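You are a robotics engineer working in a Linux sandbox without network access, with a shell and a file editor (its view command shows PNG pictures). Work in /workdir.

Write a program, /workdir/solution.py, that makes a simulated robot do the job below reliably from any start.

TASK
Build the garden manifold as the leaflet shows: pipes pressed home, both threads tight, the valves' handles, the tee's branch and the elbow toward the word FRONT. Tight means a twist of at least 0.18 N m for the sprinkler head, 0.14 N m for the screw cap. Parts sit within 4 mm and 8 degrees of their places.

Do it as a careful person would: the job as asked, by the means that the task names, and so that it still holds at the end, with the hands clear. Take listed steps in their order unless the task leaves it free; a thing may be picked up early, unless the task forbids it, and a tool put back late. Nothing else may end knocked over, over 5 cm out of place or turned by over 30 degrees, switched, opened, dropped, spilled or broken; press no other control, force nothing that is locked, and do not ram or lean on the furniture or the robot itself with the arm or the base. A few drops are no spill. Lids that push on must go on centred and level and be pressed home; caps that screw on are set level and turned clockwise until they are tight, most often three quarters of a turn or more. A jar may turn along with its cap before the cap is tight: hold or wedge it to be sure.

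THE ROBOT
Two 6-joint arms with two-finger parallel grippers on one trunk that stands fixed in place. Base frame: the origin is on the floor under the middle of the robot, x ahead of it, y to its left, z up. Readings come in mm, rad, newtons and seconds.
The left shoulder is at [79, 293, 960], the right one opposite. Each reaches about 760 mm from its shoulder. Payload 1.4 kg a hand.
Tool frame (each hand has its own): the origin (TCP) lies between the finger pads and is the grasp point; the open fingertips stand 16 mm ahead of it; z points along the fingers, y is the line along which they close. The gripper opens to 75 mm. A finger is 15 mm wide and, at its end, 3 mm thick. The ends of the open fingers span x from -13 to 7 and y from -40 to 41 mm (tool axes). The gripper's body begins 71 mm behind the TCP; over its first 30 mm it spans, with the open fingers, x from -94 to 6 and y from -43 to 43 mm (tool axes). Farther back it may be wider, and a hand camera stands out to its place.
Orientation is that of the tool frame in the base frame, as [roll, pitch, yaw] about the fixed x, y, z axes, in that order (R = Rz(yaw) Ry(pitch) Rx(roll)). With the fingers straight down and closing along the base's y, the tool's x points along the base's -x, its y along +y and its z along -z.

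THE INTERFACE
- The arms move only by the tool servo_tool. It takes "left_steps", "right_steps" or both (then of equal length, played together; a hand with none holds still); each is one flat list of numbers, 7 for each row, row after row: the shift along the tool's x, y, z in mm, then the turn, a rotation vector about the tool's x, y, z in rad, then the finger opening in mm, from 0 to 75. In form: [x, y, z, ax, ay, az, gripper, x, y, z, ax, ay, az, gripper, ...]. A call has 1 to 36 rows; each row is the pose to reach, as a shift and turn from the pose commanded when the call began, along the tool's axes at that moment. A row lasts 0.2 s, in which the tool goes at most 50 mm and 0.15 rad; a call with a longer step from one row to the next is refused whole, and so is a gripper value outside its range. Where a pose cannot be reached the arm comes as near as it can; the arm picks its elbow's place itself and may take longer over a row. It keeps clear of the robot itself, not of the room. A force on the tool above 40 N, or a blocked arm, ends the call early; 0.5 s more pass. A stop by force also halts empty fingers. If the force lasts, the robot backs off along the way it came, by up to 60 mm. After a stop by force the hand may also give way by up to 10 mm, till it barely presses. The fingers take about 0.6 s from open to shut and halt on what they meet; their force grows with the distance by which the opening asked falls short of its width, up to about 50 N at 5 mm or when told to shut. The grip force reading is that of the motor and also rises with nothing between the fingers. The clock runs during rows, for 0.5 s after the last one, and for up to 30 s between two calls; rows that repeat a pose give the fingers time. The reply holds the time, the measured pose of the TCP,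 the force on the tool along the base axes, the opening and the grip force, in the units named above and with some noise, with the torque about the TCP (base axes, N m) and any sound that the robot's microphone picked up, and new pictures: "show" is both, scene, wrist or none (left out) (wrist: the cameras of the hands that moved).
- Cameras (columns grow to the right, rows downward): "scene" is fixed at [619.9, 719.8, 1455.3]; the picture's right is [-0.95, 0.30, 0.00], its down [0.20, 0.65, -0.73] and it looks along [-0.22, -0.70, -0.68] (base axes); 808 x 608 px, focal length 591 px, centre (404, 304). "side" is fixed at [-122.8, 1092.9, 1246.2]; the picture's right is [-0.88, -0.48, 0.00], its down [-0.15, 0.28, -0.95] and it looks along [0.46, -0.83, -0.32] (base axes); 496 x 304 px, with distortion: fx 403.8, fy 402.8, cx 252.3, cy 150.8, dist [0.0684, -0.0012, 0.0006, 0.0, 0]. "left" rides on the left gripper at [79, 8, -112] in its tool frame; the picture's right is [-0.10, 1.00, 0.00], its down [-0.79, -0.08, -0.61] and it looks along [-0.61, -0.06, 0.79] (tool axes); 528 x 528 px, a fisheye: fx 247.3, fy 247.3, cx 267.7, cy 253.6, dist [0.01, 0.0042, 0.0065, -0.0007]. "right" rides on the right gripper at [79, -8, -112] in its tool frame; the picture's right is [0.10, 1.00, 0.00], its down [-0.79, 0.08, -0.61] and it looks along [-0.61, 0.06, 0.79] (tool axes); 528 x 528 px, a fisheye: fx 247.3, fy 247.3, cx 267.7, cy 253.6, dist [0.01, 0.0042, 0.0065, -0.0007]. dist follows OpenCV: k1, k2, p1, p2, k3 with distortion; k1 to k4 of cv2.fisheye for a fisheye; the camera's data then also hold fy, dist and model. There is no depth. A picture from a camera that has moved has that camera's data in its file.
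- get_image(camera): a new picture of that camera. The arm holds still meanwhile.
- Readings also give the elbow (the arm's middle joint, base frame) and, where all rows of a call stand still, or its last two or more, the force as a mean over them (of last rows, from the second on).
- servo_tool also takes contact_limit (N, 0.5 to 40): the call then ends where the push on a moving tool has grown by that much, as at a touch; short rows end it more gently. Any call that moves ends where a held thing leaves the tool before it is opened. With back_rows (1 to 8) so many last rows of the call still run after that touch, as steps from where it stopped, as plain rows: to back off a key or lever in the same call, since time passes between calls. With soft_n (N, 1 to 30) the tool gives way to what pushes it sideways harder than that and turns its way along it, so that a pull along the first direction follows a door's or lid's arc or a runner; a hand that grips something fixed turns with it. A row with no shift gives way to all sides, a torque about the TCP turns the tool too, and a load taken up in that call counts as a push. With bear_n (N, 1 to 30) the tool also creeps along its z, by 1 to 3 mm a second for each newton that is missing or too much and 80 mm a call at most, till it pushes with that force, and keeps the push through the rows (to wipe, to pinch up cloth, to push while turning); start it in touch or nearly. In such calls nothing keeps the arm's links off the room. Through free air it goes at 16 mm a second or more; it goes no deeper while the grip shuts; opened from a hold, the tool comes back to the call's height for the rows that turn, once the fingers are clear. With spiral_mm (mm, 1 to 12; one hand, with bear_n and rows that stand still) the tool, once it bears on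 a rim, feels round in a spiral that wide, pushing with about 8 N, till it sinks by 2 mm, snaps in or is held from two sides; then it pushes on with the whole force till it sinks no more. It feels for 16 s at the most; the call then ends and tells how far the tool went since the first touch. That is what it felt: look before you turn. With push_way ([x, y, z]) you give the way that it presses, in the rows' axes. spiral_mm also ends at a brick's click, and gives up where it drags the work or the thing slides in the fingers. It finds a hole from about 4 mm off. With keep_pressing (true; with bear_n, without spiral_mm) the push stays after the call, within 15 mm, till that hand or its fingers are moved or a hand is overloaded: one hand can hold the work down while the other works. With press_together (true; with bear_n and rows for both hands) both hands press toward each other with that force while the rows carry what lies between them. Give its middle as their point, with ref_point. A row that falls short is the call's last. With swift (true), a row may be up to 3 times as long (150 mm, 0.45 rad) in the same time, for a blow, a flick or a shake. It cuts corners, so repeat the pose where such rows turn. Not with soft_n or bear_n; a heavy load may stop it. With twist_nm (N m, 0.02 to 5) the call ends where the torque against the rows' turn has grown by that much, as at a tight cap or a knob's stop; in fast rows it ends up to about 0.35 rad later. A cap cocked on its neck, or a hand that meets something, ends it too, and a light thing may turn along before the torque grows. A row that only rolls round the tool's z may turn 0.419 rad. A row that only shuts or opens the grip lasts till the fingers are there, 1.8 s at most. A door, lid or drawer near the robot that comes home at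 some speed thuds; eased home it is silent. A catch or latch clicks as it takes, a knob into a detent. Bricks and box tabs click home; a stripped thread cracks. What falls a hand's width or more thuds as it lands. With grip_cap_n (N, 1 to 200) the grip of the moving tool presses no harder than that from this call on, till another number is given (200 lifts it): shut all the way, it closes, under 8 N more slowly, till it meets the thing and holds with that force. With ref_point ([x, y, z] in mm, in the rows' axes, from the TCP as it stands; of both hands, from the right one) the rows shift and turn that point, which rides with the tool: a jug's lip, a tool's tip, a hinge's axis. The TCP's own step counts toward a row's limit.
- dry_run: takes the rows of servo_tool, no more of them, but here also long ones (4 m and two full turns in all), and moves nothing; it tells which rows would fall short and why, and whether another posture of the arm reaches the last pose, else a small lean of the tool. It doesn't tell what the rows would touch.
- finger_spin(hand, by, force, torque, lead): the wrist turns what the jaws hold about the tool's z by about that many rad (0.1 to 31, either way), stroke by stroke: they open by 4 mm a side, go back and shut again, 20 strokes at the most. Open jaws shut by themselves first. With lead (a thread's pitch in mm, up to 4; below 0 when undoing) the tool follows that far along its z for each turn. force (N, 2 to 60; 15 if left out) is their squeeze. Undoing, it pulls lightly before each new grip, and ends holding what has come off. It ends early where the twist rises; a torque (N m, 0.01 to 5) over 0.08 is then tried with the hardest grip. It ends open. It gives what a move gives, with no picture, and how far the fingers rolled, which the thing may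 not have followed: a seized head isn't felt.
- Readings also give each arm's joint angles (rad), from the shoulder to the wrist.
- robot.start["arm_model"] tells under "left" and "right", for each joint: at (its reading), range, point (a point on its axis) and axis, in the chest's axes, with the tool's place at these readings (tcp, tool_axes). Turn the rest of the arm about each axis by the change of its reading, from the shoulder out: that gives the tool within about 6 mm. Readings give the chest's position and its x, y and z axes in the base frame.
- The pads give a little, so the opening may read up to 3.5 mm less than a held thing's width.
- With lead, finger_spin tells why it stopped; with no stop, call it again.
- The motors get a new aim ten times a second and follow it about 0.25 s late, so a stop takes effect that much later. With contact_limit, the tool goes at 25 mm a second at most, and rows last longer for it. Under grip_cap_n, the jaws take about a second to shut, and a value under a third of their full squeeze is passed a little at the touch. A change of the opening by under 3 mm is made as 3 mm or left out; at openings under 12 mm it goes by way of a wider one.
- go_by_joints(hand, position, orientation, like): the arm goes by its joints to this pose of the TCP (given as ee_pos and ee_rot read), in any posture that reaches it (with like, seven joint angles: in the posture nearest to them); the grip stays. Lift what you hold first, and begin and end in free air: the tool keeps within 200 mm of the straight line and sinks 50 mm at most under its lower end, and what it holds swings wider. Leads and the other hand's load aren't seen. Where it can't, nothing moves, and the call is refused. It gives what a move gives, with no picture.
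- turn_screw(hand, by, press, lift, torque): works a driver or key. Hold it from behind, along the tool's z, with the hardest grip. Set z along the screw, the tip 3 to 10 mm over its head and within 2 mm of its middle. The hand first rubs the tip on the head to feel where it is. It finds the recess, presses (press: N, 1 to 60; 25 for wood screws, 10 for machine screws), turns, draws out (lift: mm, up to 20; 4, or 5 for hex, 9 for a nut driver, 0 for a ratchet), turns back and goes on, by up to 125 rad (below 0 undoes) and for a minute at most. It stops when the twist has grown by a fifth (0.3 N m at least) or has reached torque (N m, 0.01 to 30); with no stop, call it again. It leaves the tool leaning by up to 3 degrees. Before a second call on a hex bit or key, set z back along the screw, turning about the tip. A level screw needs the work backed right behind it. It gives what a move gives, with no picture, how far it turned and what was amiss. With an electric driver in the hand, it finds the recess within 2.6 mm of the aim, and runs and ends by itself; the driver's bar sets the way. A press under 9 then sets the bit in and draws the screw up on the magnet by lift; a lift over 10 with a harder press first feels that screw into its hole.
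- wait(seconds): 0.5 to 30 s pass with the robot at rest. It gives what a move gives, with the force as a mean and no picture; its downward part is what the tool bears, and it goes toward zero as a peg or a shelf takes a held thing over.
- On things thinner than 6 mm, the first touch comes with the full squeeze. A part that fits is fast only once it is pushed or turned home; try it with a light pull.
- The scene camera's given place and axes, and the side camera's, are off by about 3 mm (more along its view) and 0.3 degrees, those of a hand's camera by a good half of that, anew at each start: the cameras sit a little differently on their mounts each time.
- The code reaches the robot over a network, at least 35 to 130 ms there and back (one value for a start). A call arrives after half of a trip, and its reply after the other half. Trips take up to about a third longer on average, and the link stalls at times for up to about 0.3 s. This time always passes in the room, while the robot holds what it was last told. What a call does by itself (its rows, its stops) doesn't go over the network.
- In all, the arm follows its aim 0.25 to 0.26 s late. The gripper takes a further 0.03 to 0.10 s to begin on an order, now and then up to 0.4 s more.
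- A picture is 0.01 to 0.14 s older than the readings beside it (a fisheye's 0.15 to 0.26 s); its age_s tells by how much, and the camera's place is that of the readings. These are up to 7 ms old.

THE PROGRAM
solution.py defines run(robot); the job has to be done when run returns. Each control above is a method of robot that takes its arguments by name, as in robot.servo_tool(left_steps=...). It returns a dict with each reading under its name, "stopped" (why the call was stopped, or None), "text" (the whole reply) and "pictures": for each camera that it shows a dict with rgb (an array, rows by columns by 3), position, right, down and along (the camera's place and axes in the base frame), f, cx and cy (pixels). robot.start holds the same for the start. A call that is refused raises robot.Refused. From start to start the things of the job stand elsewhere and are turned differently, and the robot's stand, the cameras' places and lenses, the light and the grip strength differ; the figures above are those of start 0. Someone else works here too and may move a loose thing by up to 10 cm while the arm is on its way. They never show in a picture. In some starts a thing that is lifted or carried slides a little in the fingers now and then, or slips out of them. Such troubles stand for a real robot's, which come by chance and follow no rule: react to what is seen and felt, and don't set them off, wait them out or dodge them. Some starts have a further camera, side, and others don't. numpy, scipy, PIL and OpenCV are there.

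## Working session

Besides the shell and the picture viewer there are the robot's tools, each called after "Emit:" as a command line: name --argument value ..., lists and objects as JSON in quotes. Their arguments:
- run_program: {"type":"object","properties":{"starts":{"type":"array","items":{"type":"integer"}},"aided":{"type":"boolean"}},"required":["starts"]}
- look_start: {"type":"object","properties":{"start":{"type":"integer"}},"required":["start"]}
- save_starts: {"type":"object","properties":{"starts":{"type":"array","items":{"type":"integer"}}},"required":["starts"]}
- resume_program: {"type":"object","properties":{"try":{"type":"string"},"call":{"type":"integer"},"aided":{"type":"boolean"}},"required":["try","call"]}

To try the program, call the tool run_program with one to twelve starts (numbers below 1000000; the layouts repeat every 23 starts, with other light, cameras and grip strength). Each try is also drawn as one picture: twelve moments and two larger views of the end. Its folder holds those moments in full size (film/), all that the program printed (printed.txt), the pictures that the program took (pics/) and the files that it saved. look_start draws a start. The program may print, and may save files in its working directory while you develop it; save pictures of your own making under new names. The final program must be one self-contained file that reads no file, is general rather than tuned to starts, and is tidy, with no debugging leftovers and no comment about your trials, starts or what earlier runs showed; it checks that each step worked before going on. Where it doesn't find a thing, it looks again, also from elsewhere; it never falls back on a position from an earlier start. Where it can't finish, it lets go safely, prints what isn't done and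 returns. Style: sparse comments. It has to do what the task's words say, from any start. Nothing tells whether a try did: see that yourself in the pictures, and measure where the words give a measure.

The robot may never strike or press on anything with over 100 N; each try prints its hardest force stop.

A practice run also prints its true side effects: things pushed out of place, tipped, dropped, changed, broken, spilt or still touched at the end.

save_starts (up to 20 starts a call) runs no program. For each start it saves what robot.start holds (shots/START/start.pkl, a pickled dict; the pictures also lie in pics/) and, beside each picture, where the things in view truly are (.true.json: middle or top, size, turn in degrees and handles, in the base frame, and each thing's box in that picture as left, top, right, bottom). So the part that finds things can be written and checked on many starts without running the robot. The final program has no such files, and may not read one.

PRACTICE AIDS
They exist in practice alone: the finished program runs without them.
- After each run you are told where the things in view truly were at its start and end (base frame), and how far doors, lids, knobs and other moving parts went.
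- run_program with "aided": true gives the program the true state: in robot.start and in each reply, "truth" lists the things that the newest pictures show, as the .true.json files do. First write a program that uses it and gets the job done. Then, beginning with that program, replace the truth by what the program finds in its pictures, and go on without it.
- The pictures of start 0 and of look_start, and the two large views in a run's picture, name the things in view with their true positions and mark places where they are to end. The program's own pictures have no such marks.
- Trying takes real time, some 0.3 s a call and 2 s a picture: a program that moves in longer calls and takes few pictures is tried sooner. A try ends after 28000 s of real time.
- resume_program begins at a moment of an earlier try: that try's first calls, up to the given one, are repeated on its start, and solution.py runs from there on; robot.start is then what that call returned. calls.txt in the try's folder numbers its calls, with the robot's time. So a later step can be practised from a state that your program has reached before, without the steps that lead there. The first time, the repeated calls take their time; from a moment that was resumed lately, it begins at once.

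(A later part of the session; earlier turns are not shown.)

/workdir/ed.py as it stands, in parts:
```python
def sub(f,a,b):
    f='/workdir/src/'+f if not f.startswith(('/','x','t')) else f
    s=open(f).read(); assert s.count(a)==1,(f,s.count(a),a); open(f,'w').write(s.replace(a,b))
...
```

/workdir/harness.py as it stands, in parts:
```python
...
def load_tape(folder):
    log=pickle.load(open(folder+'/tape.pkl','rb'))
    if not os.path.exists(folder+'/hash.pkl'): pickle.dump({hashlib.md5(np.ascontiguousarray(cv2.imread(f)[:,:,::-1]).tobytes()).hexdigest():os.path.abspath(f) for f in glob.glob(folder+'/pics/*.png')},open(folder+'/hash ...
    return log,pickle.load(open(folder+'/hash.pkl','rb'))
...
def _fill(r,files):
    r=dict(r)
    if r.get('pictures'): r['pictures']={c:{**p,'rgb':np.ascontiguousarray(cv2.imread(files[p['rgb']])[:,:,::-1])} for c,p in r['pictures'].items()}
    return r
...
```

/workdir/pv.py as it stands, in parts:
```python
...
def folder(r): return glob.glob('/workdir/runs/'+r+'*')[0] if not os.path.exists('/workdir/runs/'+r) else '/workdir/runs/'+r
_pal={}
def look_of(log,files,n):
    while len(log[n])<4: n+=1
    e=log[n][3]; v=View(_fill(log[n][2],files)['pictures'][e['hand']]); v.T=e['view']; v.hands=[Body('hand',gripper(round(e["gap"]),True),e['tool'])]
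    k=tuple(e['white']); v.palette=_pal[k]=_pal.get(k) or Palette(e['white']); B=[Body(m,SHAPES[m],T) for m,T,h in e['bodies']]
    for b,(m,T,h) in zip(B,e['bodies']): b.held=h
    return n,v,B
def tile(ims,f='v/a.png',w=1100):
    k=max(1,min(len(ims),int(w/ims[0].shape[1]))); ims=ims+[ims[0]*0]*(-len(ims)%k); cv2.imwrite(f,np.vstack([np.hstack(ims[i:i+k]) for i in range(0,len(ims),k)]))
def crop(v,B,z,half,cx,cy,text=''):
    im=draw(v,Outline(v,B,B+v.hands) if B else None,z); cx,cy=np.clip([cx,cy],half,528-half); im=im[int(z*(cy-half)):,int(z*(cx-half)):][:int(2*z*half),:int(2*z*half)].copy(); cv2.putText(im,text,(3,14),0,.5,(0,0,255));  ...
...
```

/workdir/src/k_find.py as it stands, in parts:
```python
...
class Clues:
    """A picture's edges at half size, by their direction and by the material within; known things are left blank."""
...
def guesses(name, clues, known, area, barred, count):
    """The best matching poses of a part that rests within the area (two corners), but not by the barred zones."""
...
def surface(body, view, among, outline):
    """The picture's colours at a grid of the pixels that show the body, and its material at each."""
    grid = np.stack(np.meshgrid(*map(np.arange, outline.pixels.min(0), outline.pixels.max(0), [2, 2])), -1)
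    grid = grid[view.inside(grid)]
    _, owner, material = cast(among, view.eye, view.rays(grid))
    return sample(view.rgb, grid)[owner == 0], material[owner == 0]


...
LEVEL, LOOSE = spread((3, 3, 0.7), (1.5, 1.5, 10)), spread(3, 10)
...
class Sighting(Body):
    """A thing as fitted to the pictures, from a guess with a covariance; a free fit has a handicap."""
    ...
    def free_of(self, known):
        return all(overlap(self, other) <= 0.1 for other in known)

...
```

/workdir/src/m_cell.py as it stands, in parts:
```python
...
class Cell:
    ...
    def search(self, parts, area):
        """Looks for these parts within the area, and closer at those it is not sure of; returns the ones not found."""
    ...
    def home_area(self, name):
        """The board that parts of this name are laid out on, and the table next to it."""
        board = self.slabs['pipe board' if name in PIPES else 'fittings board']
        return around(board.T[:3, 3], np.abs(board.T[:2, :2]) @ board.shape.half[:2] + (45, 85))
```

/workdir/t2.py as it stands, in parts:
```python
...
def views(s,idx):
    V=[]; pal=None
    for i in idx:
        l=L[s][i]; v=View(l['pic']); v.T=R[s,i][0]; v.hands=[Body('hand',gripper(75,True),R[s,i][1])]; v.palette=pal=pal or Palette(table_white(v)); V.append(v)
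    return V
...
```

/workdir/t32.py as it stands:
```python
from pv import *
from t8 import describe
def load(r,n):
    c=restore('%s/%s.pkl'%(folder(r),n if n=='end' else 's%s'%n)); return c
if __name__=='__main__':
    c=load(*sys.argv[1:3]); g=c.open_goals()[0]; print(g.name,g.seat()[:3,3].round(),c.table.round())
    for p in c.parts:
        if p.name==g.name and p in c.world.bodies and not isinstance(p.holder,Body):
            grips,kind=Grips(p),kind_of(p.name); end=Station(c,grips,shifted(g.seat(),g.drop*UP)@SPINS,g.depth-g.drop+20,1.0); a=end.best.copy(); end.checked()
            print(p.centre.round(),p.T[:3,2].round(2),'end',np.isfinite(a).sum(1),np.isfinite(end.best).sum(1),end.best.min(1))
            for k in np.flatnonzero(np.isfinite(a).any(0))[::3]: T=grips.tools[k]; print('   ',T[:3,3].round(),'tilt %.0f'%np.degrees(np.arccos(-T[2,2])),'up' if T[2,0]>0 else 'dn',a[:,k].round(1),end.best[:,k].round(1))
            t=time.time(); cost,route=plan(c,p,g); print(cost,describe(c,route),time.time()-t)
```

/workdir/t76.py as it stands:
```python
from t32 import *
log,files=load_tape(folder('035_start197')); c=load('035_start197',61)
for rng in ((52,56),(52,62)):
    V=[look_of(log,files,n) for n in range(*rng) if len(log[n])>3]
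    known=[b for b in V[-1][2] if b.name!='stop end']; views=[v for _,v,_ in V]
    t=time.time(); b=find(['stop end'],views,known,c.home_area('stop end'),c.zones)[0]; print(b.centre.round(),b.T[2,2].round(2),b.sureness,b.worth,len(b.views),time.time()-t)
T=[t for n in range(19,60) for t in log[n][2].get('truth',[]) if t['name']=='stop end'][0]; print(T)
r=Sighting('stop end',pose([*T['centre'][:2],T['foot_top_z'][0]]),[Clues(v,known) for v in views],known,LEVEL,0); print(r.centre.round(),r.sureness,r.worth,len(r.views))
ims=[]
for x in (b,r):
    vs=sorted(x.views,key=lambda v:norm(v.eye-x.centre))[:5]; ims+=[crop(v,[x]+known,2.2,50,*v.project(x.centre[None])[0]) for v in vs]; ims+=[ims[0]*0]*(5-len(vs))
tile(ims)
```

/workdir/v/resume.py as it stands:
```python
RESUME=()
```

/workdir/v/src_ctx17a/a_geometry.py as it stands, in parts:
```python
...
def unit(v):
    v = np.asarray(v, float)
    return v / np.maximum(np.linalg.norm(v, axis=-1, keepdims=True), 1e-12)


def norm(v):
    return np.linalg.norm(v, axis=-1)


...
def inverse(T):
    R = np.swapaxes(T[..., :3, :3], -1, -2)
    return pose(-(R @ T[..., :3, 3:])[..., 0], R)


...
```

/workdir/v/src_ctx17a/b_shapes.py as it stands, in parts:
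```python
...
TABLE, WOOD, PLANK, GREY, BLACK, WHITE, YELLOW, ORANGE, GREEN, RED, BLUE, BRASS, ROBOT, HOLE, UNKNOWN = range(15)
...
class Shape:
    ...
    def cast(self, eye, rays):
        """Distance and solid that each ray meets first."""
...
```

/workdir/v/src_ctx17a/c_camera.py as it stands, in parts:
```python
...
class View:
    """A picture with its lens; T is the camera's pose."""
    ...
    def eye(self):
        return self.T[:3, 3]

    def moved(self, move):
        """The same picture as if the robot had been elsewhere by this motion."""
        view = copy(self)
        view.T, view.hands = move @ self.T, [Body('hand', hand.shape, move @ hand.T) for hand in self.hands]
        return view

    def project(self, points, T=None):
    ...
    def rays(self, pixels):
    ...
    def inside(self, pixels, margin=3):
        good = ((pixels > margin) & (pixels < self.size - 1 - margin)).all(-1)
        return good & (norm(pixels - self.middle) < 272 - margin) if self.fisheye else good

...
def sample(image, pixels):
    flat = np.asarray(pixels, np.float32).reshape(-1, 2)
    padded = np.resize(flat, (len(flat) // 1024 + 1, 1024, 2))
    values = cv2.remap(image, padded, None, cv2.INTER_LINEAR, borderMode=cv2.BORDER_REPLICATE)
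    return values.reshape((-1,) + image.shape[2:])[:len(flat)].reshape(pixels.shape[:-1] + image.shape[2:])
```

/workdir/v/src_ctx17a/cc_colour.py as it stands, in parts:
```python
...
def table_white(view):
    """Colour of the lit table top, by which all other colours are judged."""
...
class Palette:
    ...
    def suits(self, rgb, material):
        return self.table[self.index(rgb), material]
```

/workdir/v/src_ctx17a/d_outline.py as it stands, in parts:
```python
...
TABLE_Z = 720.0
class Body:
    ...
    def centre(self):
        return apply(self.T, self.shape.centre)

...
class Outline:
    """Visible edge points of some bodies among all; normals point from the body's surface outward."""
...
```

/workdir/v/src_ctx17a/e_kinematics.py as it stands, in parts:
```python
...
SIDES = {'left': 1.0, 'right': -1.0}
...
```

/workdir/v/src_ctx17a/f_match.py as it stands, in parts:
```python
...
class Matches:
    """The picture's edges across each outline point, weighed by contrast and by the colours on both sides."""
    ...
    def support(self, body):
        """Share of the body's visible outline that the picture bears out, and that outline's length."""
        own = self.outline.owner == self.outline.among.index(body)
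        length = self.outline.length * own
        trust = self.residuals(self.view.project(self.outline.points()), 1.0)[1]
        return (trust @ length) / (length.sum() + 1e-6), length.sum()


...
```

View /workdir/v/a.png

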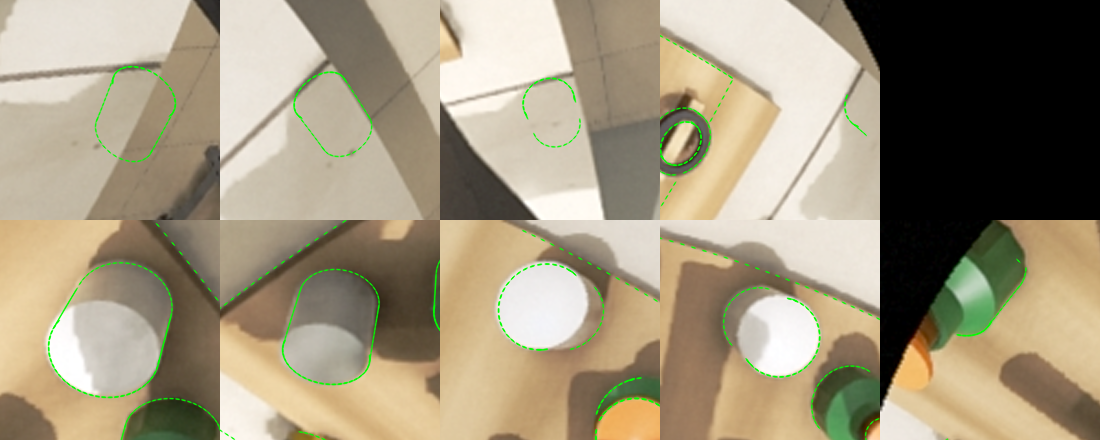

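```bash
cd /workdir; cat src/cc_colour.py src/f_match.py src/d_outline.py; cat >> t76.py <<'EOF'
def parts(b,v,known):
    among=[b]+known+v.hands; o=Outline(v,[b],among)
    if not len(o.owner): return None
    s,l=Matches(v,o,2).support(b); c,m=surface(b,v,among,o); su=v.palette.suits(c[m==WHITE],WHITE)**.3
    return 's%.2f l%d c%.2f n%d'%(s,l,su.mean() if len(su) else 0,len(su))
for x in (b,r): print([parts(x,v,known) for v in sorted(x.views,key=lambda v:norm(v.eye-x.centre))])
print(views[0].palette.white)
for v in sorted(r.views,key=lambda v:norm(v.eye-r.centre))[:4]:
    P=v.project(np.array([r.T[:3,3]+[0,0,z]+13*unit((v.eye-r.centre)*[1,1,0]) for z in (3,10,20)]+[r.T[:3,3]+[0,0,29]])); print(sample(v.rgb,P).round().tolist())
EOF
python t76.py | tail -7
```

```text
# ---------------------------------------------------------------- colours

# material, weight, mean of (log brightness, red - green, blue - green) against the table, Cholesky factor
COLOURS = (
    (TABLE, 0.13, -0.45, 0.03, -0.07, 0.193, -0.002, 0.02, -0.009, -0.013, 0.032),
    (TABLE, 0.86, -0.02, 0, -0.01, 0.135, -0.004, 0.015, 0.011, -0.008, 0.022),
    (TABLE, 0.01, 0.04, -0.08, 0.1, 0.101, -0.002, 0.015, 0.004, -0.008, 0.032),
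    (WOOD, 0.39, -0.81, 0.18, -0.21, 0.233, 0.018, 0.032, 0.008, -0.016, 0.03),
    (WOOD, 0.61, -0.44, 0.2, -0.28, 0.159, -0.025, 0.031, -0.012, 0.008, 0.038),
    (PLANK, 0.41, -1.3, 0.19, -0.13, 0.42, -0.045, 0.052, 0.055, -0.049, 0.04),
    (PLANK, 0.59, -0.85, 0.22, -0.1, 0.16, 0.023, 0.047, -0.006, -0.028, 0.025),
    (GREY, 0.05, -0.97, 0.1, -0.12, 0.495, 0, 0.065, -0.012, -0.077, 0.056),
    (GREY, 0.67, -1.01, -0.04, 0.08, 0.234, -0.027, 0.043, 0.033, -0.039, 0.032),
    (GREY, 0.28, -0.4, -0.1, 0.15, 0.243, 0.011, 0.03, -0.009, -0.02, 0.024),
    (BLACK, 0.54, -1.84, 0.15, -0.19, 0.298, -0.006, 0.039, -0.006, -0.033, 0.049),
    (BLACK, 0.46, -1.42, 0.08, -0.1, 0.408, 0.008, 0.072, 0.002, -0.098, 0.045),
    (WHITE, 0.7, -0.62, 0.03, -0.04, 0.216, -0.011, 0.029, 0.011, -0.02, 0.028),
    (WHITE, 0.3, 0.06, -0.03, 0.06, 0.145, -0.004, 0.018, 0.013, -0.011, 0.021),
    (YELLOW, 0.14, -1.19, 0.2, -1.36, 0.203, 0.007, 0.045, 0.05, -0.086, 0.199),
    (YELLOW, 0.86, -0.49, 0.1, -1.26, 0.245, -0.039, 0.03, 0.184, 0.06, 0.224),
    (ORANGE, 0.65, -1.22, 0.63, -0.92, 0.241, 0.033, 0.056, 0.007, -0.116, 0.123),
    (ORANGE, 0.35, -0.57, 0.53, -0.59, 0.215, -0.082, 0.072, 0.033, -0.02, 0.164),
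    (GREEN, 1, -1.32, -0.5, -0.47, 0.265, -0.048, 0.132, 0.056, 0.017, 0.065),
    (RED, 0.74, -1.44, 1.12, -0.19, 0.183, 0.032, 0.113, 0.033, 0.007, 0.073),
    (RED, 0.26, -1.11, 1.11, -0.01, 0.242, -0.062, 0.128, 0.026, -0.005, 0.036),
    (BLUE, 0.56, -1.24, -0.22, 0.54, 0.202, -0.031, 0.085, 0.034, -0.071, 0.041),
    (BLUE, 0.44, -1.07, -0.37, 0.66, 0.235, -0.002, 0.086, 0.032, -0.049, 0.037),
    (BRASS, 0.63, -1.11, 0.27, -0.93, 0.341, -0.016, 0.04, 0.02, 0.023, 0.137),
    (BRASS, 0.37, -0.24, 0.12, -0.69, 0.245, -0.064, 0.039, 0.218, -0.092, 0.14),
    (HOLE, 1, -1.74, -0.09, 0.11, 0.312, -0.003, 0.052, 0.01, -0.04, 0.041),
)
LEVELS = 56
# how often a material is seen in the hand's deep shadow
IN_SHADE = {WHITE: 0.12, GREY: 0.15, **dict.fromkeys((YELLOW, ORANGE, GREEN, RED, BLUE), 0.3)}


def table_white(view):
    """Colour of the lit table top, by which all other colours are judged."""
    grid = np.stack(np.meshgrid(np.arange(20, 510, 3.0), np.arange(10, 300, 3.0)), -1).reshape(-1, 2)
    rays = view.rays(grid)
    x, y, _ = (view.eye + rays * (TABLE_Z - view.eye[2]) / np.minimum(rays[:, 2:], -0.1)).T
    colours = sample(view.rgb, grid[view.inside(grid) & (x > 250) & (x < 620) & (np.abs(y) < 600)])
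    light = colours.mean(1)
    table = colours[light > 0.72 * np.percentile(light, 90)]
    unclipped = table[table.max(1) <= max(245, np.percentile(table.max(1), 15))]
    tint = np.median(unclipped / unclipped.mean(1, keepdims=True), 0)
    white = tint * np.percentile(table.mean(1), 70)
    # as far as the table is overexposed, the wood of the boards has to tell the tint
    for _ in range(3):
        r, g, b = np.log(colours / white + 0.06).T
        off = np.vstack([np.c_[r - g - 0.18, 0 * g, b - g + 0.27], np.zeros(3)])
        white = white * np.exp(min(1.5 * np.mean(colours.max(1) > 250), 1) * np.median(off[norm(off) < 0.12], 0))
    return white


class Palette:
    """How well a colour of one camera suits each material, from 0 to 1."""

    def __init__(self, white):
        self.white, steps = white, 255 * ((np.arange(LEVELS) + 0.5) / LEVELS) ** 2
        rgb = np.stack(np.meshgrid(steps, steps, steps, indexing='ij'), -1).reshape(-1, 3)
        r, g, b = np.log(rgb / white + 0.06).T
        hues = np.stack([(r + g + b) / 3, r - g, b - g], -1)
        density = np.zeros((LEVELS ** 3, UNKNOWN + 1), np.float32)
        for material, weight, *numbers in COLOURS:
            L = np.zeros((3, 3))
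            L[np.tril_indices(3)] = numbers[3:]
            for share, shade in ((1, (0, 0, 0)), (IN_SHADE.get(material, 0), (0.8 if material == WHITE else 0.5, 0, 0.2 * numbers[2]))):
                z = (hues + shade - numbers[:3]) @ np.linalg.inv(L).T
                density[:, material] += share * weight / np.linalg.det(L) * (1 + dot(z, z) / 7) ** -5
        self.table = density / (density.max(1, keepdims=True) + 0.3)
        clipped = (rgb.max(1) > 245) & (rgb.min(1) > 200)
        self.table[np.ix_(clipped, [TABLE, WHITE, GREY])] = 1, 1, 0.1
        self.table[:, BLACK] = np.maximum(self.table[:, BLACK], 0.6 * self.table[:, HOLE])
        self.table[:, ROBOT] = self.table[:, [BLACK, HOLE]].max(1)
        self.table[:, HOLE] = np.clip(-0.4 - hues[:, 0], 0, 1)

    @staticmethod
    def index(rgb):
        r, g, b = np.moveaxis((np.sqrt(np.maximum(rgb, 0) / 255.1) * LEVELS).astype(np.int32), -1, 0)
        return (r * LEVELS + g) * LEVELS + b

    def suits(self, rgb, material):
        return self.table[self.index(rgb), material]


# ---------------------------------------------------------------- matching outlines to a picture

class Matches:
    """The picture's edges across each outline point, weighed by contrast and by the colours on both sides."""

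    def __init__(self, view, outline, reach):
        self.view, self.outline = view, outline
        steps, normals = np.arange(-reach - 2.5, reach + 2.6, 0.5), outline.normals
        self.start = view.project(outline.points())
        line = self.start[:, None] + steps[:, None] * normals[:, None]
        aside = 0.8 * normals[:, None, ::-1] * [1, -1]
        rgb = (sample(view.rgb, line + aside) + sample(view.rgb, line - aside)) / 2
        linear = 255 * (rgb / 255) ** 1.7
        slope = norm(linear[:, 2:] - linear[:, :-2])
        slope = (slope[:, 2:] + 2 * slope[:, 1:-1] + slope[:, :-2]) / 4
        before, here, after = slope[:, 1:-3], slope[:, 2:-2], slope[:, 3:-1]
        peak = (here > before) & (here >= after)
        self.offsets = steps[4:-4] + peak * 0.25 * (before - after) / np.minimum(before - 2 * here + after, -1e-6)
        light = rgb[:, 4:-4].mean(-1)
        contrast = here / (1.7 * ((light + 10) / 255) ** 0.7 * (light + 40))
        index, table = view.palette.index(rgb), view.palette.table
        own, other = outline.inner[:, None], outline.outer[:, None]
        inner = table[index[:, :-8], own]
        outer = np.where(other == UNKNOWN, 1 - 0.6 * table[index[:, 8:], own], table[index[:, 8:], other])
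        self.strength = (peak * contrast ** 2 / (contrast ** 2 + np.where(own == WHITE, 0.06, 0.1) ** 2) * np.minimum(contrast / 0.6 + 0.6, 1.2)
                         * (0.08 + 0.92 * inner ** 0.4) * (0.3 + 0.7 * outer ** 0.3))

    def residuals(self, pixels, sigma):
        """For each point at pixels: the way to its edge and the trust in that."""
        way = self.offsets - dot(pixels - self.start, self.outline.normals)[:, None]
        weights = self.strength * np.exp(-0.5 * (way / np.reshape(sigma, (-1, 1))) ** 2)
        total = weights.sum(1) + 1e-9
        return dot(weights, way) / total, total / (total + 0.15) * np.minimum(1, dot(weights, self.strength) / total)

    def support(self, body):
        """Share of the body's visible outline that the picture bears out, and that outline's length."""
        own = self.outline.owner == self.outline.among.index(body)
        length = self.outline.length * own
        trust = self.residuals(self.view.project(self.outline.points()), 1.0)[1]
        return (trust @ length) / (length.sum() + 1e-6), length.sum()


def twist_rows(view, outline):
    """Pixels of the outline's points, and how each moves across its edge for a twist about the base's origin."""
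    points = outline.points()
    pixels = view.project(points + np.vstack([np.zeros(3), 0.01 * np.eye(3)])[:, None])
    G = dot(pixels[1:] - pixels[0], outline.normals).T / 0.01
    return pixels[0], np.c_[G, np.cross(points, G)]


def about(point):
    """Turns a twist about this point into one about the base's origin."""
    A = np.eye(6)
    A[:3, 3:] = np.cross(point, np.eye(3)).T
    return A


def both_axes(T):
    return np.kron(np.eye(2), T[:3, :3])


def about_middle(body, covariance):
    """A covariance about the body's middle as one about its origin."""
    A = about(body.centre - body.T[:3, 3])
    return A @ covariance @ A.T


def spread(shift, angle):
    """Covariance of a pose from its deviations in mm and degrees."""
    return np.diag(np.r_[np.broadcast_to(shift, 3), np.broadcast_to(angle, 3) * DEG] ** 2)


# ---------------------------------------------------------------- outlines of known things in a picture

TABLE_Z = 720.0


class Body:
    def __init__(self, name, shape, T, holder=None):
        self.name, self.shape, self.T, self.holder = name, shape, T, holder
        self.slots = self.anchor = None
        self.sureness = 0.0

    @property
    def centre(self):
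        return apply(self.T, self.shape.centre)

    def storey(self):
        return self.holder.storey() + 1 if isinstance(self.holder, Body) else 0


def cast(bodies, eye, rays):
    """Distance, body and material that each ray meets first; the background is body -1."""
    distance, owner, material = np.full(len(rays), np.inf), np.full(len(rays), -1), np.full(len(rays), UNKNOWN)
    for k, body in enumerate(bodies):
        to = body.centre - eye
        reach = to @ to - body.shape.radius ** 2 - 1
        near = np.flatnonzero(rays @ to > np.sqrt(reach)) if reach > 0 else np.arange(len(rays))
        if len(near):
            R = body.T[:3, :3]
            t, solid = body.shape.cast((eye - body.T[:3, 3]) @ R, rays[near] @ R)
            first = t < distance[near]
            near = near[first]
            distance[near], owner[near], material[near] = t[first], k, body.shape.material[solid[first]]
    return distance, owner, material


class Outline:
    """Visible edge points of some bodies among all; normals point from the body's surface outward."""

    def __init__(self, view, bodies, among, step=3.0):
        eye, rows = view.eye, [np.zeros((0, 9))]
        for body in bodies:
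            distance = max(norm(body.centre - eye) - body.shape.radius / 2, 90.0)
            spacing = float(np.clip(step * distance / view.focal[0], 1.0, 6.0)) * (1 + (body.shape.radius > 100))
            local, tangents = body.shape.lines(apply(inverse(body.T), eye), spacing)
            rows.append(np.c_[local, tangents @ body.T[:3, :3].T, np.full(len(local), among.index(body)),
                              np.arange(len(local)), np.full(len(local), spacing)])
        rows = np.concatenate(rows)
        self.among, self.local, self.owner = among, rows[:, :3], rows[:, 6].astype(int)
        self.index, self.spacing = rows[:, 7].astype(int), rows[:, 8]
        points = self.points()
        self.pixels = view.project(points)
        along = view.project(points + 0.05 * rows[:, 3:6]) - self.pixels
        self.length = np.minimum(norm(along) / 0.05 * self.spacing, 8.0)
        self.normals = unit(along) @ [[0, 1], [-1, 0]]
        self.keep(view.inside(self.pixels))
        depth = norm(self.points() - eye)
        sides = self.pixels + np.array([-0.4, 0.4, -2.2, 2.2])[:, None, None] * self.normals
        distance, owner, material = (a.reshape(4, -1) for a in cast(among, eye, view.rays(sides.reshape(-1, 2))))
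        gap = np.where(owner[:2] == self.owner, np.abs(distance[:2] - depth), np.inf)
        own, every = (gap + 1e3 * (material[:2] >= HOLE)).argmin(0), np.arange(len(depth))
        self.normals *= (1 - 2 * own)[:, None]
        self.inner, self.outer = material[own, every], material[1 - own, every]
        slack = 1.5 + 0.3 * np.sqrt(depth)
        self.keep((gap[own, every] < slack) & (distance[:2].min(0) > depth - slack) & (self.inner != self.outer)
                  & (material[:2] == material[2:]).all(0) & ((self.outer != ROBOT) | (self.inner == ROBOT)))

    def keep(self, chosen):
        for name, value in vars(self).items():
            if isinstance(value, np.ndarray):
                setattr(self, name, value[chosen])

    def points(self):
        T = np.array([body.T for body in self.among])[self.owner]
        return (T[:, :3, :3] @ self.local[..., None])[..., 0] + T[:, :3, 3]
['s0.17 l177 c0.96 n278', 's0.40 l153 c0.96 n225', 's0.24 l122 c0.88 n153', 's0.24 l45 c0.96 n18']
['s0.29 l274 c0.61 n643', 's0.22 l221 c0.49 n445', 's0.11 l204 c0.48 n365', 's0.40 l190 c0.72 n328', None]
[277.36 255.7  201.78]
[[91.0, 83.0, 71.0], [106.0, 95.0, 79.0], [114.0, 102.0, 85.0], [189.0, 183.0, 170.0]]
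[[71.0, 66.0, 57.0], [88.0, 83.0, 75.0], [97.0, 90.0, 80.0], [152.0, 147.0, 129.0]]
[[134.0, 102.0, 76.0], [136.0, 108.0, 83.0], [138.0, 113.0, 88.0], [239.0, 237.0, 238.0]]
[[102.0, 88.0, 73.0], [113.0, 98.0, 80.0], [136.0, 123.0, 104.0], [253.0, 250.0, 252.0]]
```

```bash
cd /workdir; cat > t77.py <<'EOF'
from t32 import *
import re,pv
out=[]
for d in sorted(glob.glob('runs/03[345]_*'))[int(sys.argv[1])::2]:
    s=open(d+'/out.txt').read(); m=re.search(r">search (\d+) \['screw cap', 'adaptor'.*?\n(.*?)   find",s,re.S)
    if not m: continue
    a=int(m[1]); calls=[int(x) for x in re.findall(r'^ +(\d+)[lr] travel<try_view',m[2],re.M)]
    n=min(int(re.findall(r's(\d+).pkl',f)[0]) for f in glob.glob(d+'/s[0-9]*.pkl')); c=load(d[5:],n)
    log,files=load_tape(d); V=[look_of(log,files,k) for k in calls]
    board=c.slabs['fittings board']; views=[]
    for _,v,B in V:
        b=[x for x in B if x.name=='fittings board'][0]; views.append(v.moved(board.T@inverse(b.T)))
    known=[Body(b.name,b.shape,b.T) for b in c.world.bodies if b.name!='stop end']
    T=[t for k in range(1,n) if len(log[k])>2 and isinstance(log[k][2],dict) for t in log[k][2].get('truth',[]) if t['name']=='stop end']
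    if not T: continue
    T=T[0]; area=c.home_area('stop end'); clues=[Clues(v,known) for v in views]
    S=[Sighting('stop end',G,clues,known,*fr) for G in guesses('stop end',clues,known,area,c.zones,12) for fr in ((LEVEL,0),(LOOSE,0.04))]
    S=[b for b in S if b.free_of(known)]; key=lambda b:b.worth/np.sqrt(len(b.views) or 1)
    real=[b for b in S if norm(b.centre-T['centre'])<12]; fake=[b for b in S if norm(b.centre-T['centre'])>=20]
    f=lambda L:(lambda b:'%4.0f %.2f n%d %s'%(key(b),b.sureness,len(b.views),b.centre.round()))(max(L,key=key)) if L else '   -'
    print(d[5:],'%2d'%(int(d.split('start')[1])%23),'t%3d'%T['tilt'],'z%d'%T['centre'][2],'| real',f(real),'| fake',f(fake),flush=True); pv._pal.clear()
EOF
cat > r2.sh <<'EOF'
#!/bin/bash
(timeout 570 python $1 0 > v/a.txt 2>&1 &  timeout 570 python $1 1 > v/b.txt 2>&1; wait); sort v/a.txt v/b.txt
EOF
chmod +x r2.sh; time ./r2.sh t77.py | tee v/se0.txt
```

```text
    n=min(int(re.findall(r's(\d+).pkl',f)[0]) for f in glob.glob(d+'/s[0-9]*.pkl')); c=load(d[5:],n)
    n=min(int(re.findall(r's(\d+).pkl',f)[0]) for f in glob.glob(d+'/s[0-9]*.pkl')); c=load(d[5:],n)
  File "/workdir/t77.py", line 8, in <module>
  File "/workdir/t77.py", line 8, in <module>
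033_start130 15 t  0 z744 | real  123 0.35 n4 [ 408. -415.  744.] | fake   27 0.16 n3 [ 529. -140.  733.]
Traceback (most recent call last):
Traceback (most recent call last):
ValueError: min() iterable argument is empty
ValueError: min() iterable argument is empty
real	0m6.753s
user	0m8.111s
sys	0m0.544s
```

```bash
cd /workdir; sed -i "s/    if not m: continue/    if not m or not glob.glob(d+'\/s[0-9]*.pkl'): continue/" t77.py; time ./r2.sh t77.py | tee v/se0.txt
```

```text
              ~~~~~~~~~^^^
    log,files=load_tape(d); V=[look_of(log,files,k) for k in calls]
  File "/workdir/t77.py", line 9, in <module>
  File "<string>", line 8, in load_tape
033_start130 15 t  0 z744 | real  123 0.35 n4 [ 408. -415.  744.] | fake   27 0.16 n3 [ 529. -140.  733.]
033_start135 20 t  0 z744 | real  131 0.41 n6 [ 467. -444.  744.] | fake   43 0.22 n3 [ 580. -189.  733.]
033_start144  6 t  0 z744 | real  101 0.51 n5 [ 341. -495.  744.] | fake   13 0.07 n3 [ 495. -241.  733.]
034_start162  1 t  0 z744 | real  102 0.31 n5 [ 532. -421.  743.] | fake   29 0.20 n3 [ 403. -145.  733.]
034_start166  5 t  0 z744 | real   54 0.28 n5 [ 361. -512.  744.] | fake   44 0.16 n3 [ 559. -257.  735.]
034_start172 11 t  0 z744 | real  135 0.42 n6 [ 515. -445.  744.] | fake   22 0.14 n3 [ 636. -208.  751.]
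034_start177 16 t  0 z744 | real  124 0.36 n5 [ 564. -463.  744.] | fake    -
034_start181 20 t  0 z744 | real  148 0.47 n6 [ 467. -443.  744.] | fake   42 0.25 n3 [ 430. -192.  733.]
035_start184  0 t 89 z733 | real  133 0.44 n4 [ 464. -452.  734.] | fake   40 0.31 n3 [ 628. -141.  733.]
035_start191  7 t 90 z733 | real  127 0.43 n5 [ 493. -385.  733.] | fake    -
035_start193  9 t 90 z734 | real  122 0.50 n3 [ 323. -292.  734.] | fake   39 0.22 n3 [ 418. -242.  733.]
035_start197 13 t  0 z744 | real    7 0.03 n3 [ 356. -308.  743.] | fake   18 0.06 n3 [ 346. -204.  741.]
035_start200 16 t  0 z744 | real  127 0.35 n6 [ 565. -464.  744.] | fake   49 0.25 n3 [ 496. -191.  731.]
035_start203 19 t 89 z733 | real  132 0.35 n5 [ 362. -595.  734.] | fake   30 0.09 n4 [ 521. -302.  751.]
FileNotFoundError: [Errno 2] No such file or directory: 'runs/033_start141/tape.pkl'
Traceback (most recent call last):
real	1m17.879s
user	1m42.444s
sys	0m0.921s
```

```bash
cd /workdir; sed -i "s/    if not m or not glob/    if not m or not os.path.exists(d+'\/tape.pkl') or not glob/" t77.py; time ./r2.sh t77.py > v/se0.txt; cat v/se0.txt
```

```text
033_start130 15 t  0 z744 | real  123 0.35 n4 [ 408. -415.  744.] | fake   27 0.16 n3 [ 529. -140.  733.]
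033_start135 20 t  0 z744 | real  131 0.41 n6 [ 467. -444.  744.] | fake   43 0.22 n3 [ 580. -189.  733.]
033_start144  6 t  0 z744 | real  101 0.51 n5 [ 341. -495.  744.] | fake   13 0.07 n3 [ 495. -241.  733.]
034_start162  1 t  0 z744 | real  102 0.31 n5 [ 532. -421.  743.] | fake   29 0.20 n3 [ 403. -145.  733.]
034_start164  3 t  0 z744 | real  105 0.33 n5 [ 437. -470.  743.] | fake    -
034_start166  5 t  0 z744 | real   54 0.28 n5 [ 361. -512.  744.] | fake   44 0.16 n3 [ 559. -257.  735.]
034_start167  6 t  0 z744 | real   80 0.41 n5 [ 342. -495.  744.] | fake   27 0.13 n4 [ 504. -268.  739.]
034_start172 11 t  0 z744 | real  135 0.42 n6 [ 515. -445.  744.] | fake   22 0.14 n3 [ 636. -208.  751.]
034_start173 12 t179 z734 | real  147 0.51 n4 [ 482. -579.  736.] | fake   -3 0.03 n3 [ 499. -589.  734.]
034_start177 16 t  0 z744 | real  124 0.36 n5 [ 564. -463.  744.] | fake    -
034_start179 18 t  0 z744 | real  108 0.52 n5 [ 466. -431.  744.] | fake   47 0.21 n3 [ 636. -176.  733.]
034_start181 20 t  0 z744 | real  148 0.47 n6 [ 467. -443.  744.] | fake   42 0.25 n3 [ 430. -192.  733.]
034_start183 22 t  0 z744 | real  187 0.52 n6 [ 469. -443.  744.] | fake   49 0.20 n3 [ 585. -184.  751.]
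035_start184  0 t 89 z733 | real  133 0.44 n4 [ 464. -452.  734.] | fake   40 0.31 n3 [ 628. -141.  733.]
035_start188  4 t 90 z733 | real   74 0.41 n2 [ 375. -449.  734.] | fake   44 0.24 n4 [ 633. -167.  732.]
035_start191  7 t 90 z733 | real  127 0.43 n5 [ 493. -385.  733.] | fake    -
035_start192  8 t  0 z744 | real  141 0.53 n2 [ 361. -319.  745.] | fake   17 0.10 n3 [416. -91. 733.]
035_start193  9 t 90 z734 | real  122 0.50 n3 [ 323. -292.  734.] | fake   39 0.22 n3 [ 418. -242.  733.]
035_start196 12 t180 z735 | real  144 0.46 n4 [ 483. -578.  735.] | fake    8 0.03 n3 [ 510. -588.  734.]
035_start197 13 t  0 z744 | real    7 0.03 n3 [ 356. -308.  743.] | fake   18 0.06 n3 [ 346. -204.  741.]
035_start199 15 t  0 z744 | real  109 0.32 n4 [ 407. -416.  744.] | fake   42 0.14 n2 [ 273. -394.  738.]
035_start200 16 t  0 z744 | real  127 0.35 n6 [ 565. -464.  744.] | fake   49 0.25 n3 [ 496. -191.  731.]
035_start201 17 t  0 z744 | real   71 0.29 n5 [ 485. -517.  743.] | fake   15 0.06 n2 [ 230. -288.  734.]
035_start203 19 t 89 z733 | real  132 0.35 n5 [ 362. -595.  734.] | fake   30 0.09 n4 [ 521. -302.  751.]
035_start205 21 t 90 z733 | real  150 0.39 n4 [ 394. -553.  733.] | fake   38 0.14 n3 [ 527. -238.  747.]
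real	1m58.429s
user	3m45.616s
sys	0m1.372s
```

```bash
cd /workdir; python - <<'EOF'
from ed import *
sub('cc_colour.py','''        clipped = (rgb.max(1) > 245) & (rgb.min(1) > 200)
        self.table[np.ix_(clipped, [TABLE, WHITE, GREY])] = 1, 1, 0.1
''','''        glaring = np.ix_((rgb.max(1) > 228) & (rgb.min(1) > 200), [TABLE, WHITE, GREY])
        self.table[glaring] = np.maximum(self.table[glaring], (1, 1, 0.1))
''')
sub('cc_colour.py','''    (WHITE, 0.7, -0.62, 0.03, -0.04, 0.216, -0.011, 0.029, 0.011, -0.02, 0.028),
''','''    (WHITE, 0.6, -0.62, 0.03, -0.04, 0.216, -0.011, 0.029, 0.011, -0.02, 0.028),
    (WHITE, 0.3, -0.8, 0.06, -0.03, 0.22, 0, 0.055, 0, -0.045, 0.05),
''')
EOF
./mk.sh harness.py v/resume.py trace.py; ./r2.sh t77.py > v/se1.txt; paste <(cut -c1-22 v/se0.txt) <(grep -o "real *[-0-9]* [-0-9.]*" v/se0.txt) <(grep -o "real *[-0-9]* [-0-9.]*" v/se1.txt) <(grep -o "fake *[-0-9]* *[-0-9.]*" v/se0.txt) <(grep -o "fake.*" v/se1.txt)
```

```text
033_start130 15 t  0 z	real  123 0.35	real  126 0.35	fake   27 0.16	fake   30 0.17 n3 [ 529. -140.  733.]
033_start135 20 t  0 z	real  131 0.41	real  135 0.42	fake   43 0.22	fake   48 0.33 n3 [ 576. -188.  733.]
033_start144  6 t  0 z	real  101 0.51	real  100 0.50	fake   13 0.07	fake   46 0.17 n3 [ 533. -258.  733.]
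034_start162  1 t  0 z	real  102 0.31	real  104 0.32	fake   29 0.20	fake   31 0.21 n3 [ 404. -145.  733.]
034_start164  3 t  0 z	real  105 0.33	real  107 0.34	fake    -	fake    -
034_start166  5 t  0 z	real   54 0.28	real   56 0.28	fake   44 0.16	fake   43 0.16 n3 [ 559. -257.  735.]
034_start167  6 t  0 z	real   80 0.41	real   84 0.44	fake   27 0.13	fake   16 0.12 n3 [ 325. -359.  733.]
034_start172 11 t  0 z	real  135 0.42	real  141 0.43	fake   22 0.14	fake   14 0.10 n2 [ 635. -171.  733.]
034_start173 12 t179 z	real  147 0.51	real  149 0.52	fake   -3 0.03	fake    -
034_start177 16 t  0 z	real  124 0.36	real  122 0.36	fake    -	fake   45 0.24 n3 [ 494. -190.  731.]
034_start179 18 t  0 z	real  108 0.52	real  112 0.54	fake   47 0.21	fake   47 0.21 n3 [ 636. -176.  733.]
034_start181 20 t  0 z	real  148 0.47	real  162 0.51	fake   42 0.25	fake   41 0.25 n3 [ 430. -192.  733.]
034_start183 22 t  0 z	real  187 0.52	real  186 0.53	fake   49 0.20	fake   46 0.14 n3 [ 324. -326.  738.]
035_start184  0 t 89 z	real  133 0.44	real  131 0.44	fake   40 0.31	fake   41 0.31 n3 [ 628. -141.  733.]
035_start188  4 t 90 z	real   74 0.41	real   73 0.40	fake   44 0.24	fake   44 0.24 n4 [ 633. -167.  732.]
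035_start191  7 t 90 z	real  127 0.43	real  127 0.43	fake    -	fake    -
035_start192  8 t  0 z	real  141 0.53	real  141 0.54	fake   17 0.10	fake    8 0.04 n3 [414. -93. 733.]
035_start193  9 t 90 z	real  122 0.50	real  121 0.50	fake   39 0.22	fake   39 0.22 n3 [ 418. -242.  733.]
035_start196 12 t180 z	real  144 0.46	real  146 0.47	fake    8 0.03	fake   14 0.05 n3 [ 510. -589.  734.]
035_start197 13 t  0 z	real    7 0.03	real   16 0.07	fake   18 0.06	fake   39 0.14 n3 [ 371. -204.  747.]
035_start199 15 t  0 z	real  109 0.32	real  116 0.34	fake   42 0.14	fake   49 0.16 n2 [ 273. -394.  738.]
035_start200 16 t  0 z	real  127 0.35	real  128 0.35	fake   49 0.25	fake   63 0.29 n3 [ 496. -191.  732.]
035_start201 17 t  0 z	real   71 0.29	real   72 0.29	fake   15 0.06	fake   27 0.11 n2 [ 230. -287.  734.]
035_start203 19 t 89 z	real  132 0.35	real  131 0.35	fake   30 0.09	fake   44 0.13 n4 [ 522. -303.  751.]
035_start205 21 t 90 z	real  150 0.39	real  151 0.40	fake   38 0.14	fake   30 0.17 n3 [ 534. -240.  732.]
```

```bash
cd /workdir; python - <<'EOF'
from ed import *
sub('cc_colour.py','''    (WHITE, 0.6, -0.62, 0.03, -0.04, 0.216, -0.011, 0.029, 0.011, -0.02, 0.028),
    (WHITE, 0.3, -0.8, 0.06, -0.03, 0.22, 0, 0.055, 0, -0.045, 0.05),
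''','''    (WHITE, 0.7, -0.62, 0.03, -0.04, 0.216, -0.011, 0.029, 0.011, -0.02, 0.028),
''')
EOF
./mk.sh harness.py v/resume.py trace.py; cat > t78.py <<'EOF'
from t32 import *
import pv
for d in sorted(glob.glob('runs/03[345]_*'))[int(sys.argv[1])::2]:
    if not os.path.exists(d+'/tape.pkl'): continue
    log,files=load_tape(d); s=d[5:]
    for hand in SIDES:
        ns=[n for n in range(1,min(120,max(log))) if len(log[n])>3 and log[n][3]['hand']==hand][:14]; G=[];Wd=[]
        for n in ns:
            _,v,B=look_of(log,files,n); grid=np.stack(np.meshgrid(np.arange(20,510,4.),np.arange(10,400,4.)),-1).reshape(-1,2); grid=grid[v.inside(grid)]
            _,ow,m=cast(B+v.hands,v.eye,v.rays(grid)); c=sample(v.rgb,grid); G+=list(c[m==GREY]); Wd+=list(c[m==WOOD])
        w=log[ns[0]][3]['white']; v0=look_of(log,files,ns[0])[1]
        def hue(c):
            r,g,b=np.log(np.array(c)/w+.06).T; return '%+.2f %+.2f %+.2f'%(np.median(r+g+b)/3,np.median(r-g),np.median(b-g))
        s+=' | %s clip%.2f grey %s wood %s'%(w.round().astype(int),np.mean(v0.rgb[20:300,100:430].max(-1)>250),hue(G),hue(Wd)); pv._pal.clear()
    print(s,flush=True)
EOF
./r2.sh t78.py
```

```text
033_start130 | [208 208 189] clip0.00 grey -1.07 -0.04 +0.06 wood -0.71 +0.16 -0.22 | [208 201 180] clip0.00 grey -1.10 -0.03 +0.07 wood -0.65 +0.17 -0.26
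033_start135 | [257 236 207] clip0.25 grey -0.97 -0.03 +0.07 wood -0.65 +0.16 -0.25 | [258 259 235] clip0.41 grey -0.91 -0.01 +0.09 wood -0.51 +0.18 -0.26
033_start144 | [152 145 129] clip0.00 grey -0.78 -0.08 +0.14 wood -0.63 +0.16 -0.17 | [194 182 160] clip0.00 grey -0.94 -0.07 +0.12 wood -0.64 +0.19 -0.19
034_start162 | [237 218 188] clip0.01 grey -0.94 -0.05 +0.09 wood -0.73 +0.18 -0.19 | [256 239 209] clip0.15 grey -0.93 -0.05 +0.11 wood -0.66 +0.18 -0.22
034_start164 | [219 207 179] clip0.00 grey -0.82 -0.04 +0.10 wood -0.68 +0.15 -0.16 | [200 188 163] clip0.00 grey -1.06 -0.05 +0.10 wood -0.61 +0.18 -0.19
034_start166 | [246 256 246] clip0.29 grey -0.92 -0.02 +0.06 wood -0.62 +0.17 -0.24 | [227 225 212] clip0.00 grey -0.57 -0.08 +0.11 wood -0.42 +0.15 -0.27
034_start167 | [240 228 197] clip0.03 grey -0.81 -0.07 +0.11 wood -0.71 +0.16 -0.20 | [204 190 161] clip0.00 grey -0.99 -0.03 +0.08 wood -0.53 +0.17 -0.22
034_start172 | [234 222 192] clip0.00 grey -1.00 -0.05 +0.08 wood -0.73 +0.17 -0.22 | [214 216 201] clip0.00 grey -0.95 -0.04 +0.07 wood -0.55 +0.17 -0.28
034_start173 | [227 221 191] clip0.00 grey -0.99 -0.05 +0.09 wood -0.80 +0.16 -0.19 | [244 241 216] clip0.05 grey -0.94 -0.06 +0.10 wood -0.60 +0.18 -0.22
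034_start177 | [240 231 208] clip0.02 grey -0.95 -0.05 +0.08 wood -0.68 +0.17 -0.24 | [238 232 213] clip0.01 grey -1.01 -0.03 +0.07 wood -0.47 +0.16 -0.28
034_start179 | [189 179 160] clip0.00 grey -0.93 -0.06 +0.10 wood -0.64 +0.18 -0.20 | [195 192 173] clip0.00 grey -0.93 -0.04 +0.09 wood -0.57 +0.18 -0.25
034_start181 | [232 227 204] clip0.00 grey -1.04 -0.03 +0.04 wood -0.60 +0.16 -0.29 | [211 222 210] clip0.00 grey -1.00 -0.03 +0.05 wood -0.46 +0.15 -0.31
034_start183 | [239 224 192] clip0.01 grey -1.01 -0.06 +0.10 wood -0.74 +0.18 -0.21 | [225 211 184] clip0.00 grey -0.76 -0.05 +0.12 wood -0.58 +0.20 -0.25
035_start184 | [227 221 197] clip0.00 grey -0.92 -0.04 +0.06 wood -0.59 +0.16 -0.26 | [245 233 203] clip0.08 grey -0.80 -0.03 +0.07 wood -0.46 +0.16 -0.30
035_start188 | [253 226 194] clip0.11 grey -0.90 -0.04 +0.08 wood -0.69 +0.18 -0.25 | [211 215 208] clip0.00 grey -1.02 -0.05 +0.07 wood -0.52 +0.16 -0.28
035_start191 | [198 193 183] clip0.00 grey -0.98 -0.04 +0.08 wood -0.69 +0.15 -0.23 | [214 208 196] clip0.00 grey -0.97 -0.04 +0.08 wood -0.49 +0.16 -0.25
035_start192 | [199 186 161] clip0.00 grey -1.03 -0.04 +0.09 wood -0.67 +0.19 -0.21 | [202 190 161] clip0.00 grey -1.08 -0.02 +0.07 wood -0.57 +0.19 -0.22
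035_start193 | [232 222 199] clip0.00 grey -1.00 -0.05 +0.08 wood -0.75 +0.18 -0.20 | [204 200 187] clip0.00 grey -0.84 -0.06 +0.11 wood -0.65 +0.20 -0.23
035_start196 | [186 174 163] clip0.00 grey -1.00 -0.03 +0.07 wood -0.71 +0.16 -0.24 | [191 190 183] clip0.00 grey -0.82 -0.04 +0.09 wood -0.46 +0.16 -0.26
035_start197 | [254 244 219] clip0.16 grey -1.10 +0.07 -0.06 wood -0.56 +0.17 -0.26 | [277 256 202] clip0.30 grey -0.99 -0.03 +0.17 wood -0.49 +0.11 -0.10
035_start199 | [181 175 151] clip0.00 grey -0.85 -0.04 +0.07 wood -0.62 +0.18 -0.25 | [260 250 208] clip0.33 grey -0.90 -0.03 +0.11 wood -0.53 +0.19 -0.24
035_start200 | [217 215 203] clip0.00 grey -1.04 -0.06 +0.08 wood -0.54 +0.16 -0.24 | [244 245 231] clip0.08 grey -1.09 -0.02 +0.06 wood -0.44 +0.15 -0.25
035_start201 | [230 220 192] clip0.00 grey -0.94 -0.04 +0.07 wood -0.68 +0.20 -0.26 | [213 210 187] clip0.00 grey -0.93 -0.04 +0.07 wood -0.52 +0.19 -0.29
035_start203 | [220 218 206] clip0.00 grey -0.98 -0.05 +0.09 wood -0.68 +0.18 -0.21 | [254 244 228] clip0.15 grey -0.83 -0.06 +0.11 wood -0.50 +0.17 -0.25
035_start205 | [213 207 185] clip0.00 grey -1.02 -0.06 +0.11 wood -0.85 +0.14 -0.17 | [211 208 187] clip0.00 grey -0.88 -0.06 +0.12 wood -0.65 +0.17 -0.19
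```

```bash
cd /workdir; cat > t79.py <<'EOF'
from t32 import *
log,files=load_tape(folder('035_start197')); st=_fill(log[0][2],files) if 0 else None
for n in (1,2):
    _,v,B=look_of(log,files,n) if len(log[n])>3 else (0,0,0); print(n,log[n][3]['hand'],table_white(v).round())
    grid=np.stack(np.meshgrid(np.arange(20,510,3.),np.arange(10,300,3.)),-1).reshape(-1,2); rays=v.rays(grid)
    x,y,_=(v.eye+rays*(TABLE_Z-v.eye[2])/np.minimum(rays[:,2:],-.1)).T; c=sample(v.rgb,grid[v.inside(grid)&(x>250)&(x<620)&(np.abs(y)<600)]); light=c.mean(1); t=c[light>.72*np.percentile(light,90)]
    u=t[t.max(1)<=max(245,np.percentile(t.max(1),15))]; print(len(c),len(t),len(u),np.percentile(np.log(u[:,2]/u[:,1]),[10,30,50,70,90]).round(2),np.percentile(np.log(t[:,2]/t[:,1]),[10,30,50,70,90]).round(2))
tile([crop(v,[],1.5,264,264,264)])
EOF
python t79.py
```

```text
1 left [254. 244. 219.]
8340 4735 2408 [-0.12 -0.11 -0.1  -0.09 -0.08] [-0.11 -0.1  -0.08 -0.07 -0.04]
2 right [277. 256. 202.]
8318 4068 1021 [-0.38 -0.34 -0.31 -0.1  -0.06] [-0.33 -0.07 -0.05 -0.05 -0.04]
```

View /workdir/v/a.png

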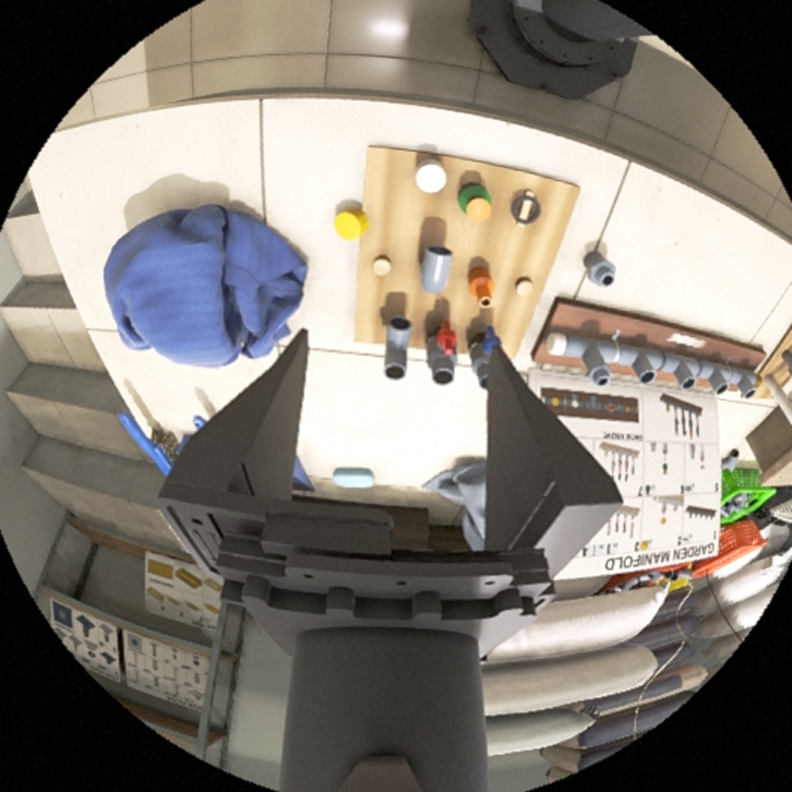

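```bash
cd /workdir; python - <<'EOF'
from ed import *
sub('cc_colour.py','''    unclipped = table[table.max(1)''','''    blueness = np.log(table[:, 2] / table[:, 1])
    table = table[blueness > np.percentile(blueness, 60) - 0.15]
    unclipped = table[table.max(1)''')
EOF
./mk.sh harness.py v/resume.py trace.py; cat > t80.py <<'EOF'
from t32 import *
import pv
for d in sorted(glob.glob('runs/03[345]_*'))[int(sys.argv[1])::2]:
    if not os.path.exists(d+'/tape.pkl'): continue
    log,files=load_tape(d); s=d[5:]
    for n in (1,2):
        r=_fill(log[n][2],files)['pictures']; h=list(r)[0]; v=View(r[h]); w=[log[k][3]['white'] for k in range(1,30) if len(log[k])>3 and log[k][3]['hand']==h][0]
        s+=' %s %s'%(w.round(),(table_white(v)-w).round())
    print(s)
EOF
./r2.sh t80.py
```

```text
      ^^^^^
      ^^^^^
    r=_fill(log[n][2],files)['pictures']; h=list(r)[0]; v=View(r[h]); w=[log[k][3]['white'] for k in range(1,30) if len(log[k])>3 and log[k][3]['hand']==h][0]
    r=_fill(log[n][2],files)['pictures']; h=list(r)[0]; v=View(r[h]); w=[log[k][3]['white'] for k in range(1,30) if len(log[k])>3 and log[k][3]['hand']==h][0]
  File "/workdir/t80.py", line 7, in <module>
  File "/workdir/t80.py", line 7, in <module>
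NameError: name '_fill' is not defined. Did you mean: 'fill'?
NameError: name '_fill' is not defined. Did you mean: 'fill'?
Traceback (most recent call last):
Traceback (most recent call last):
```

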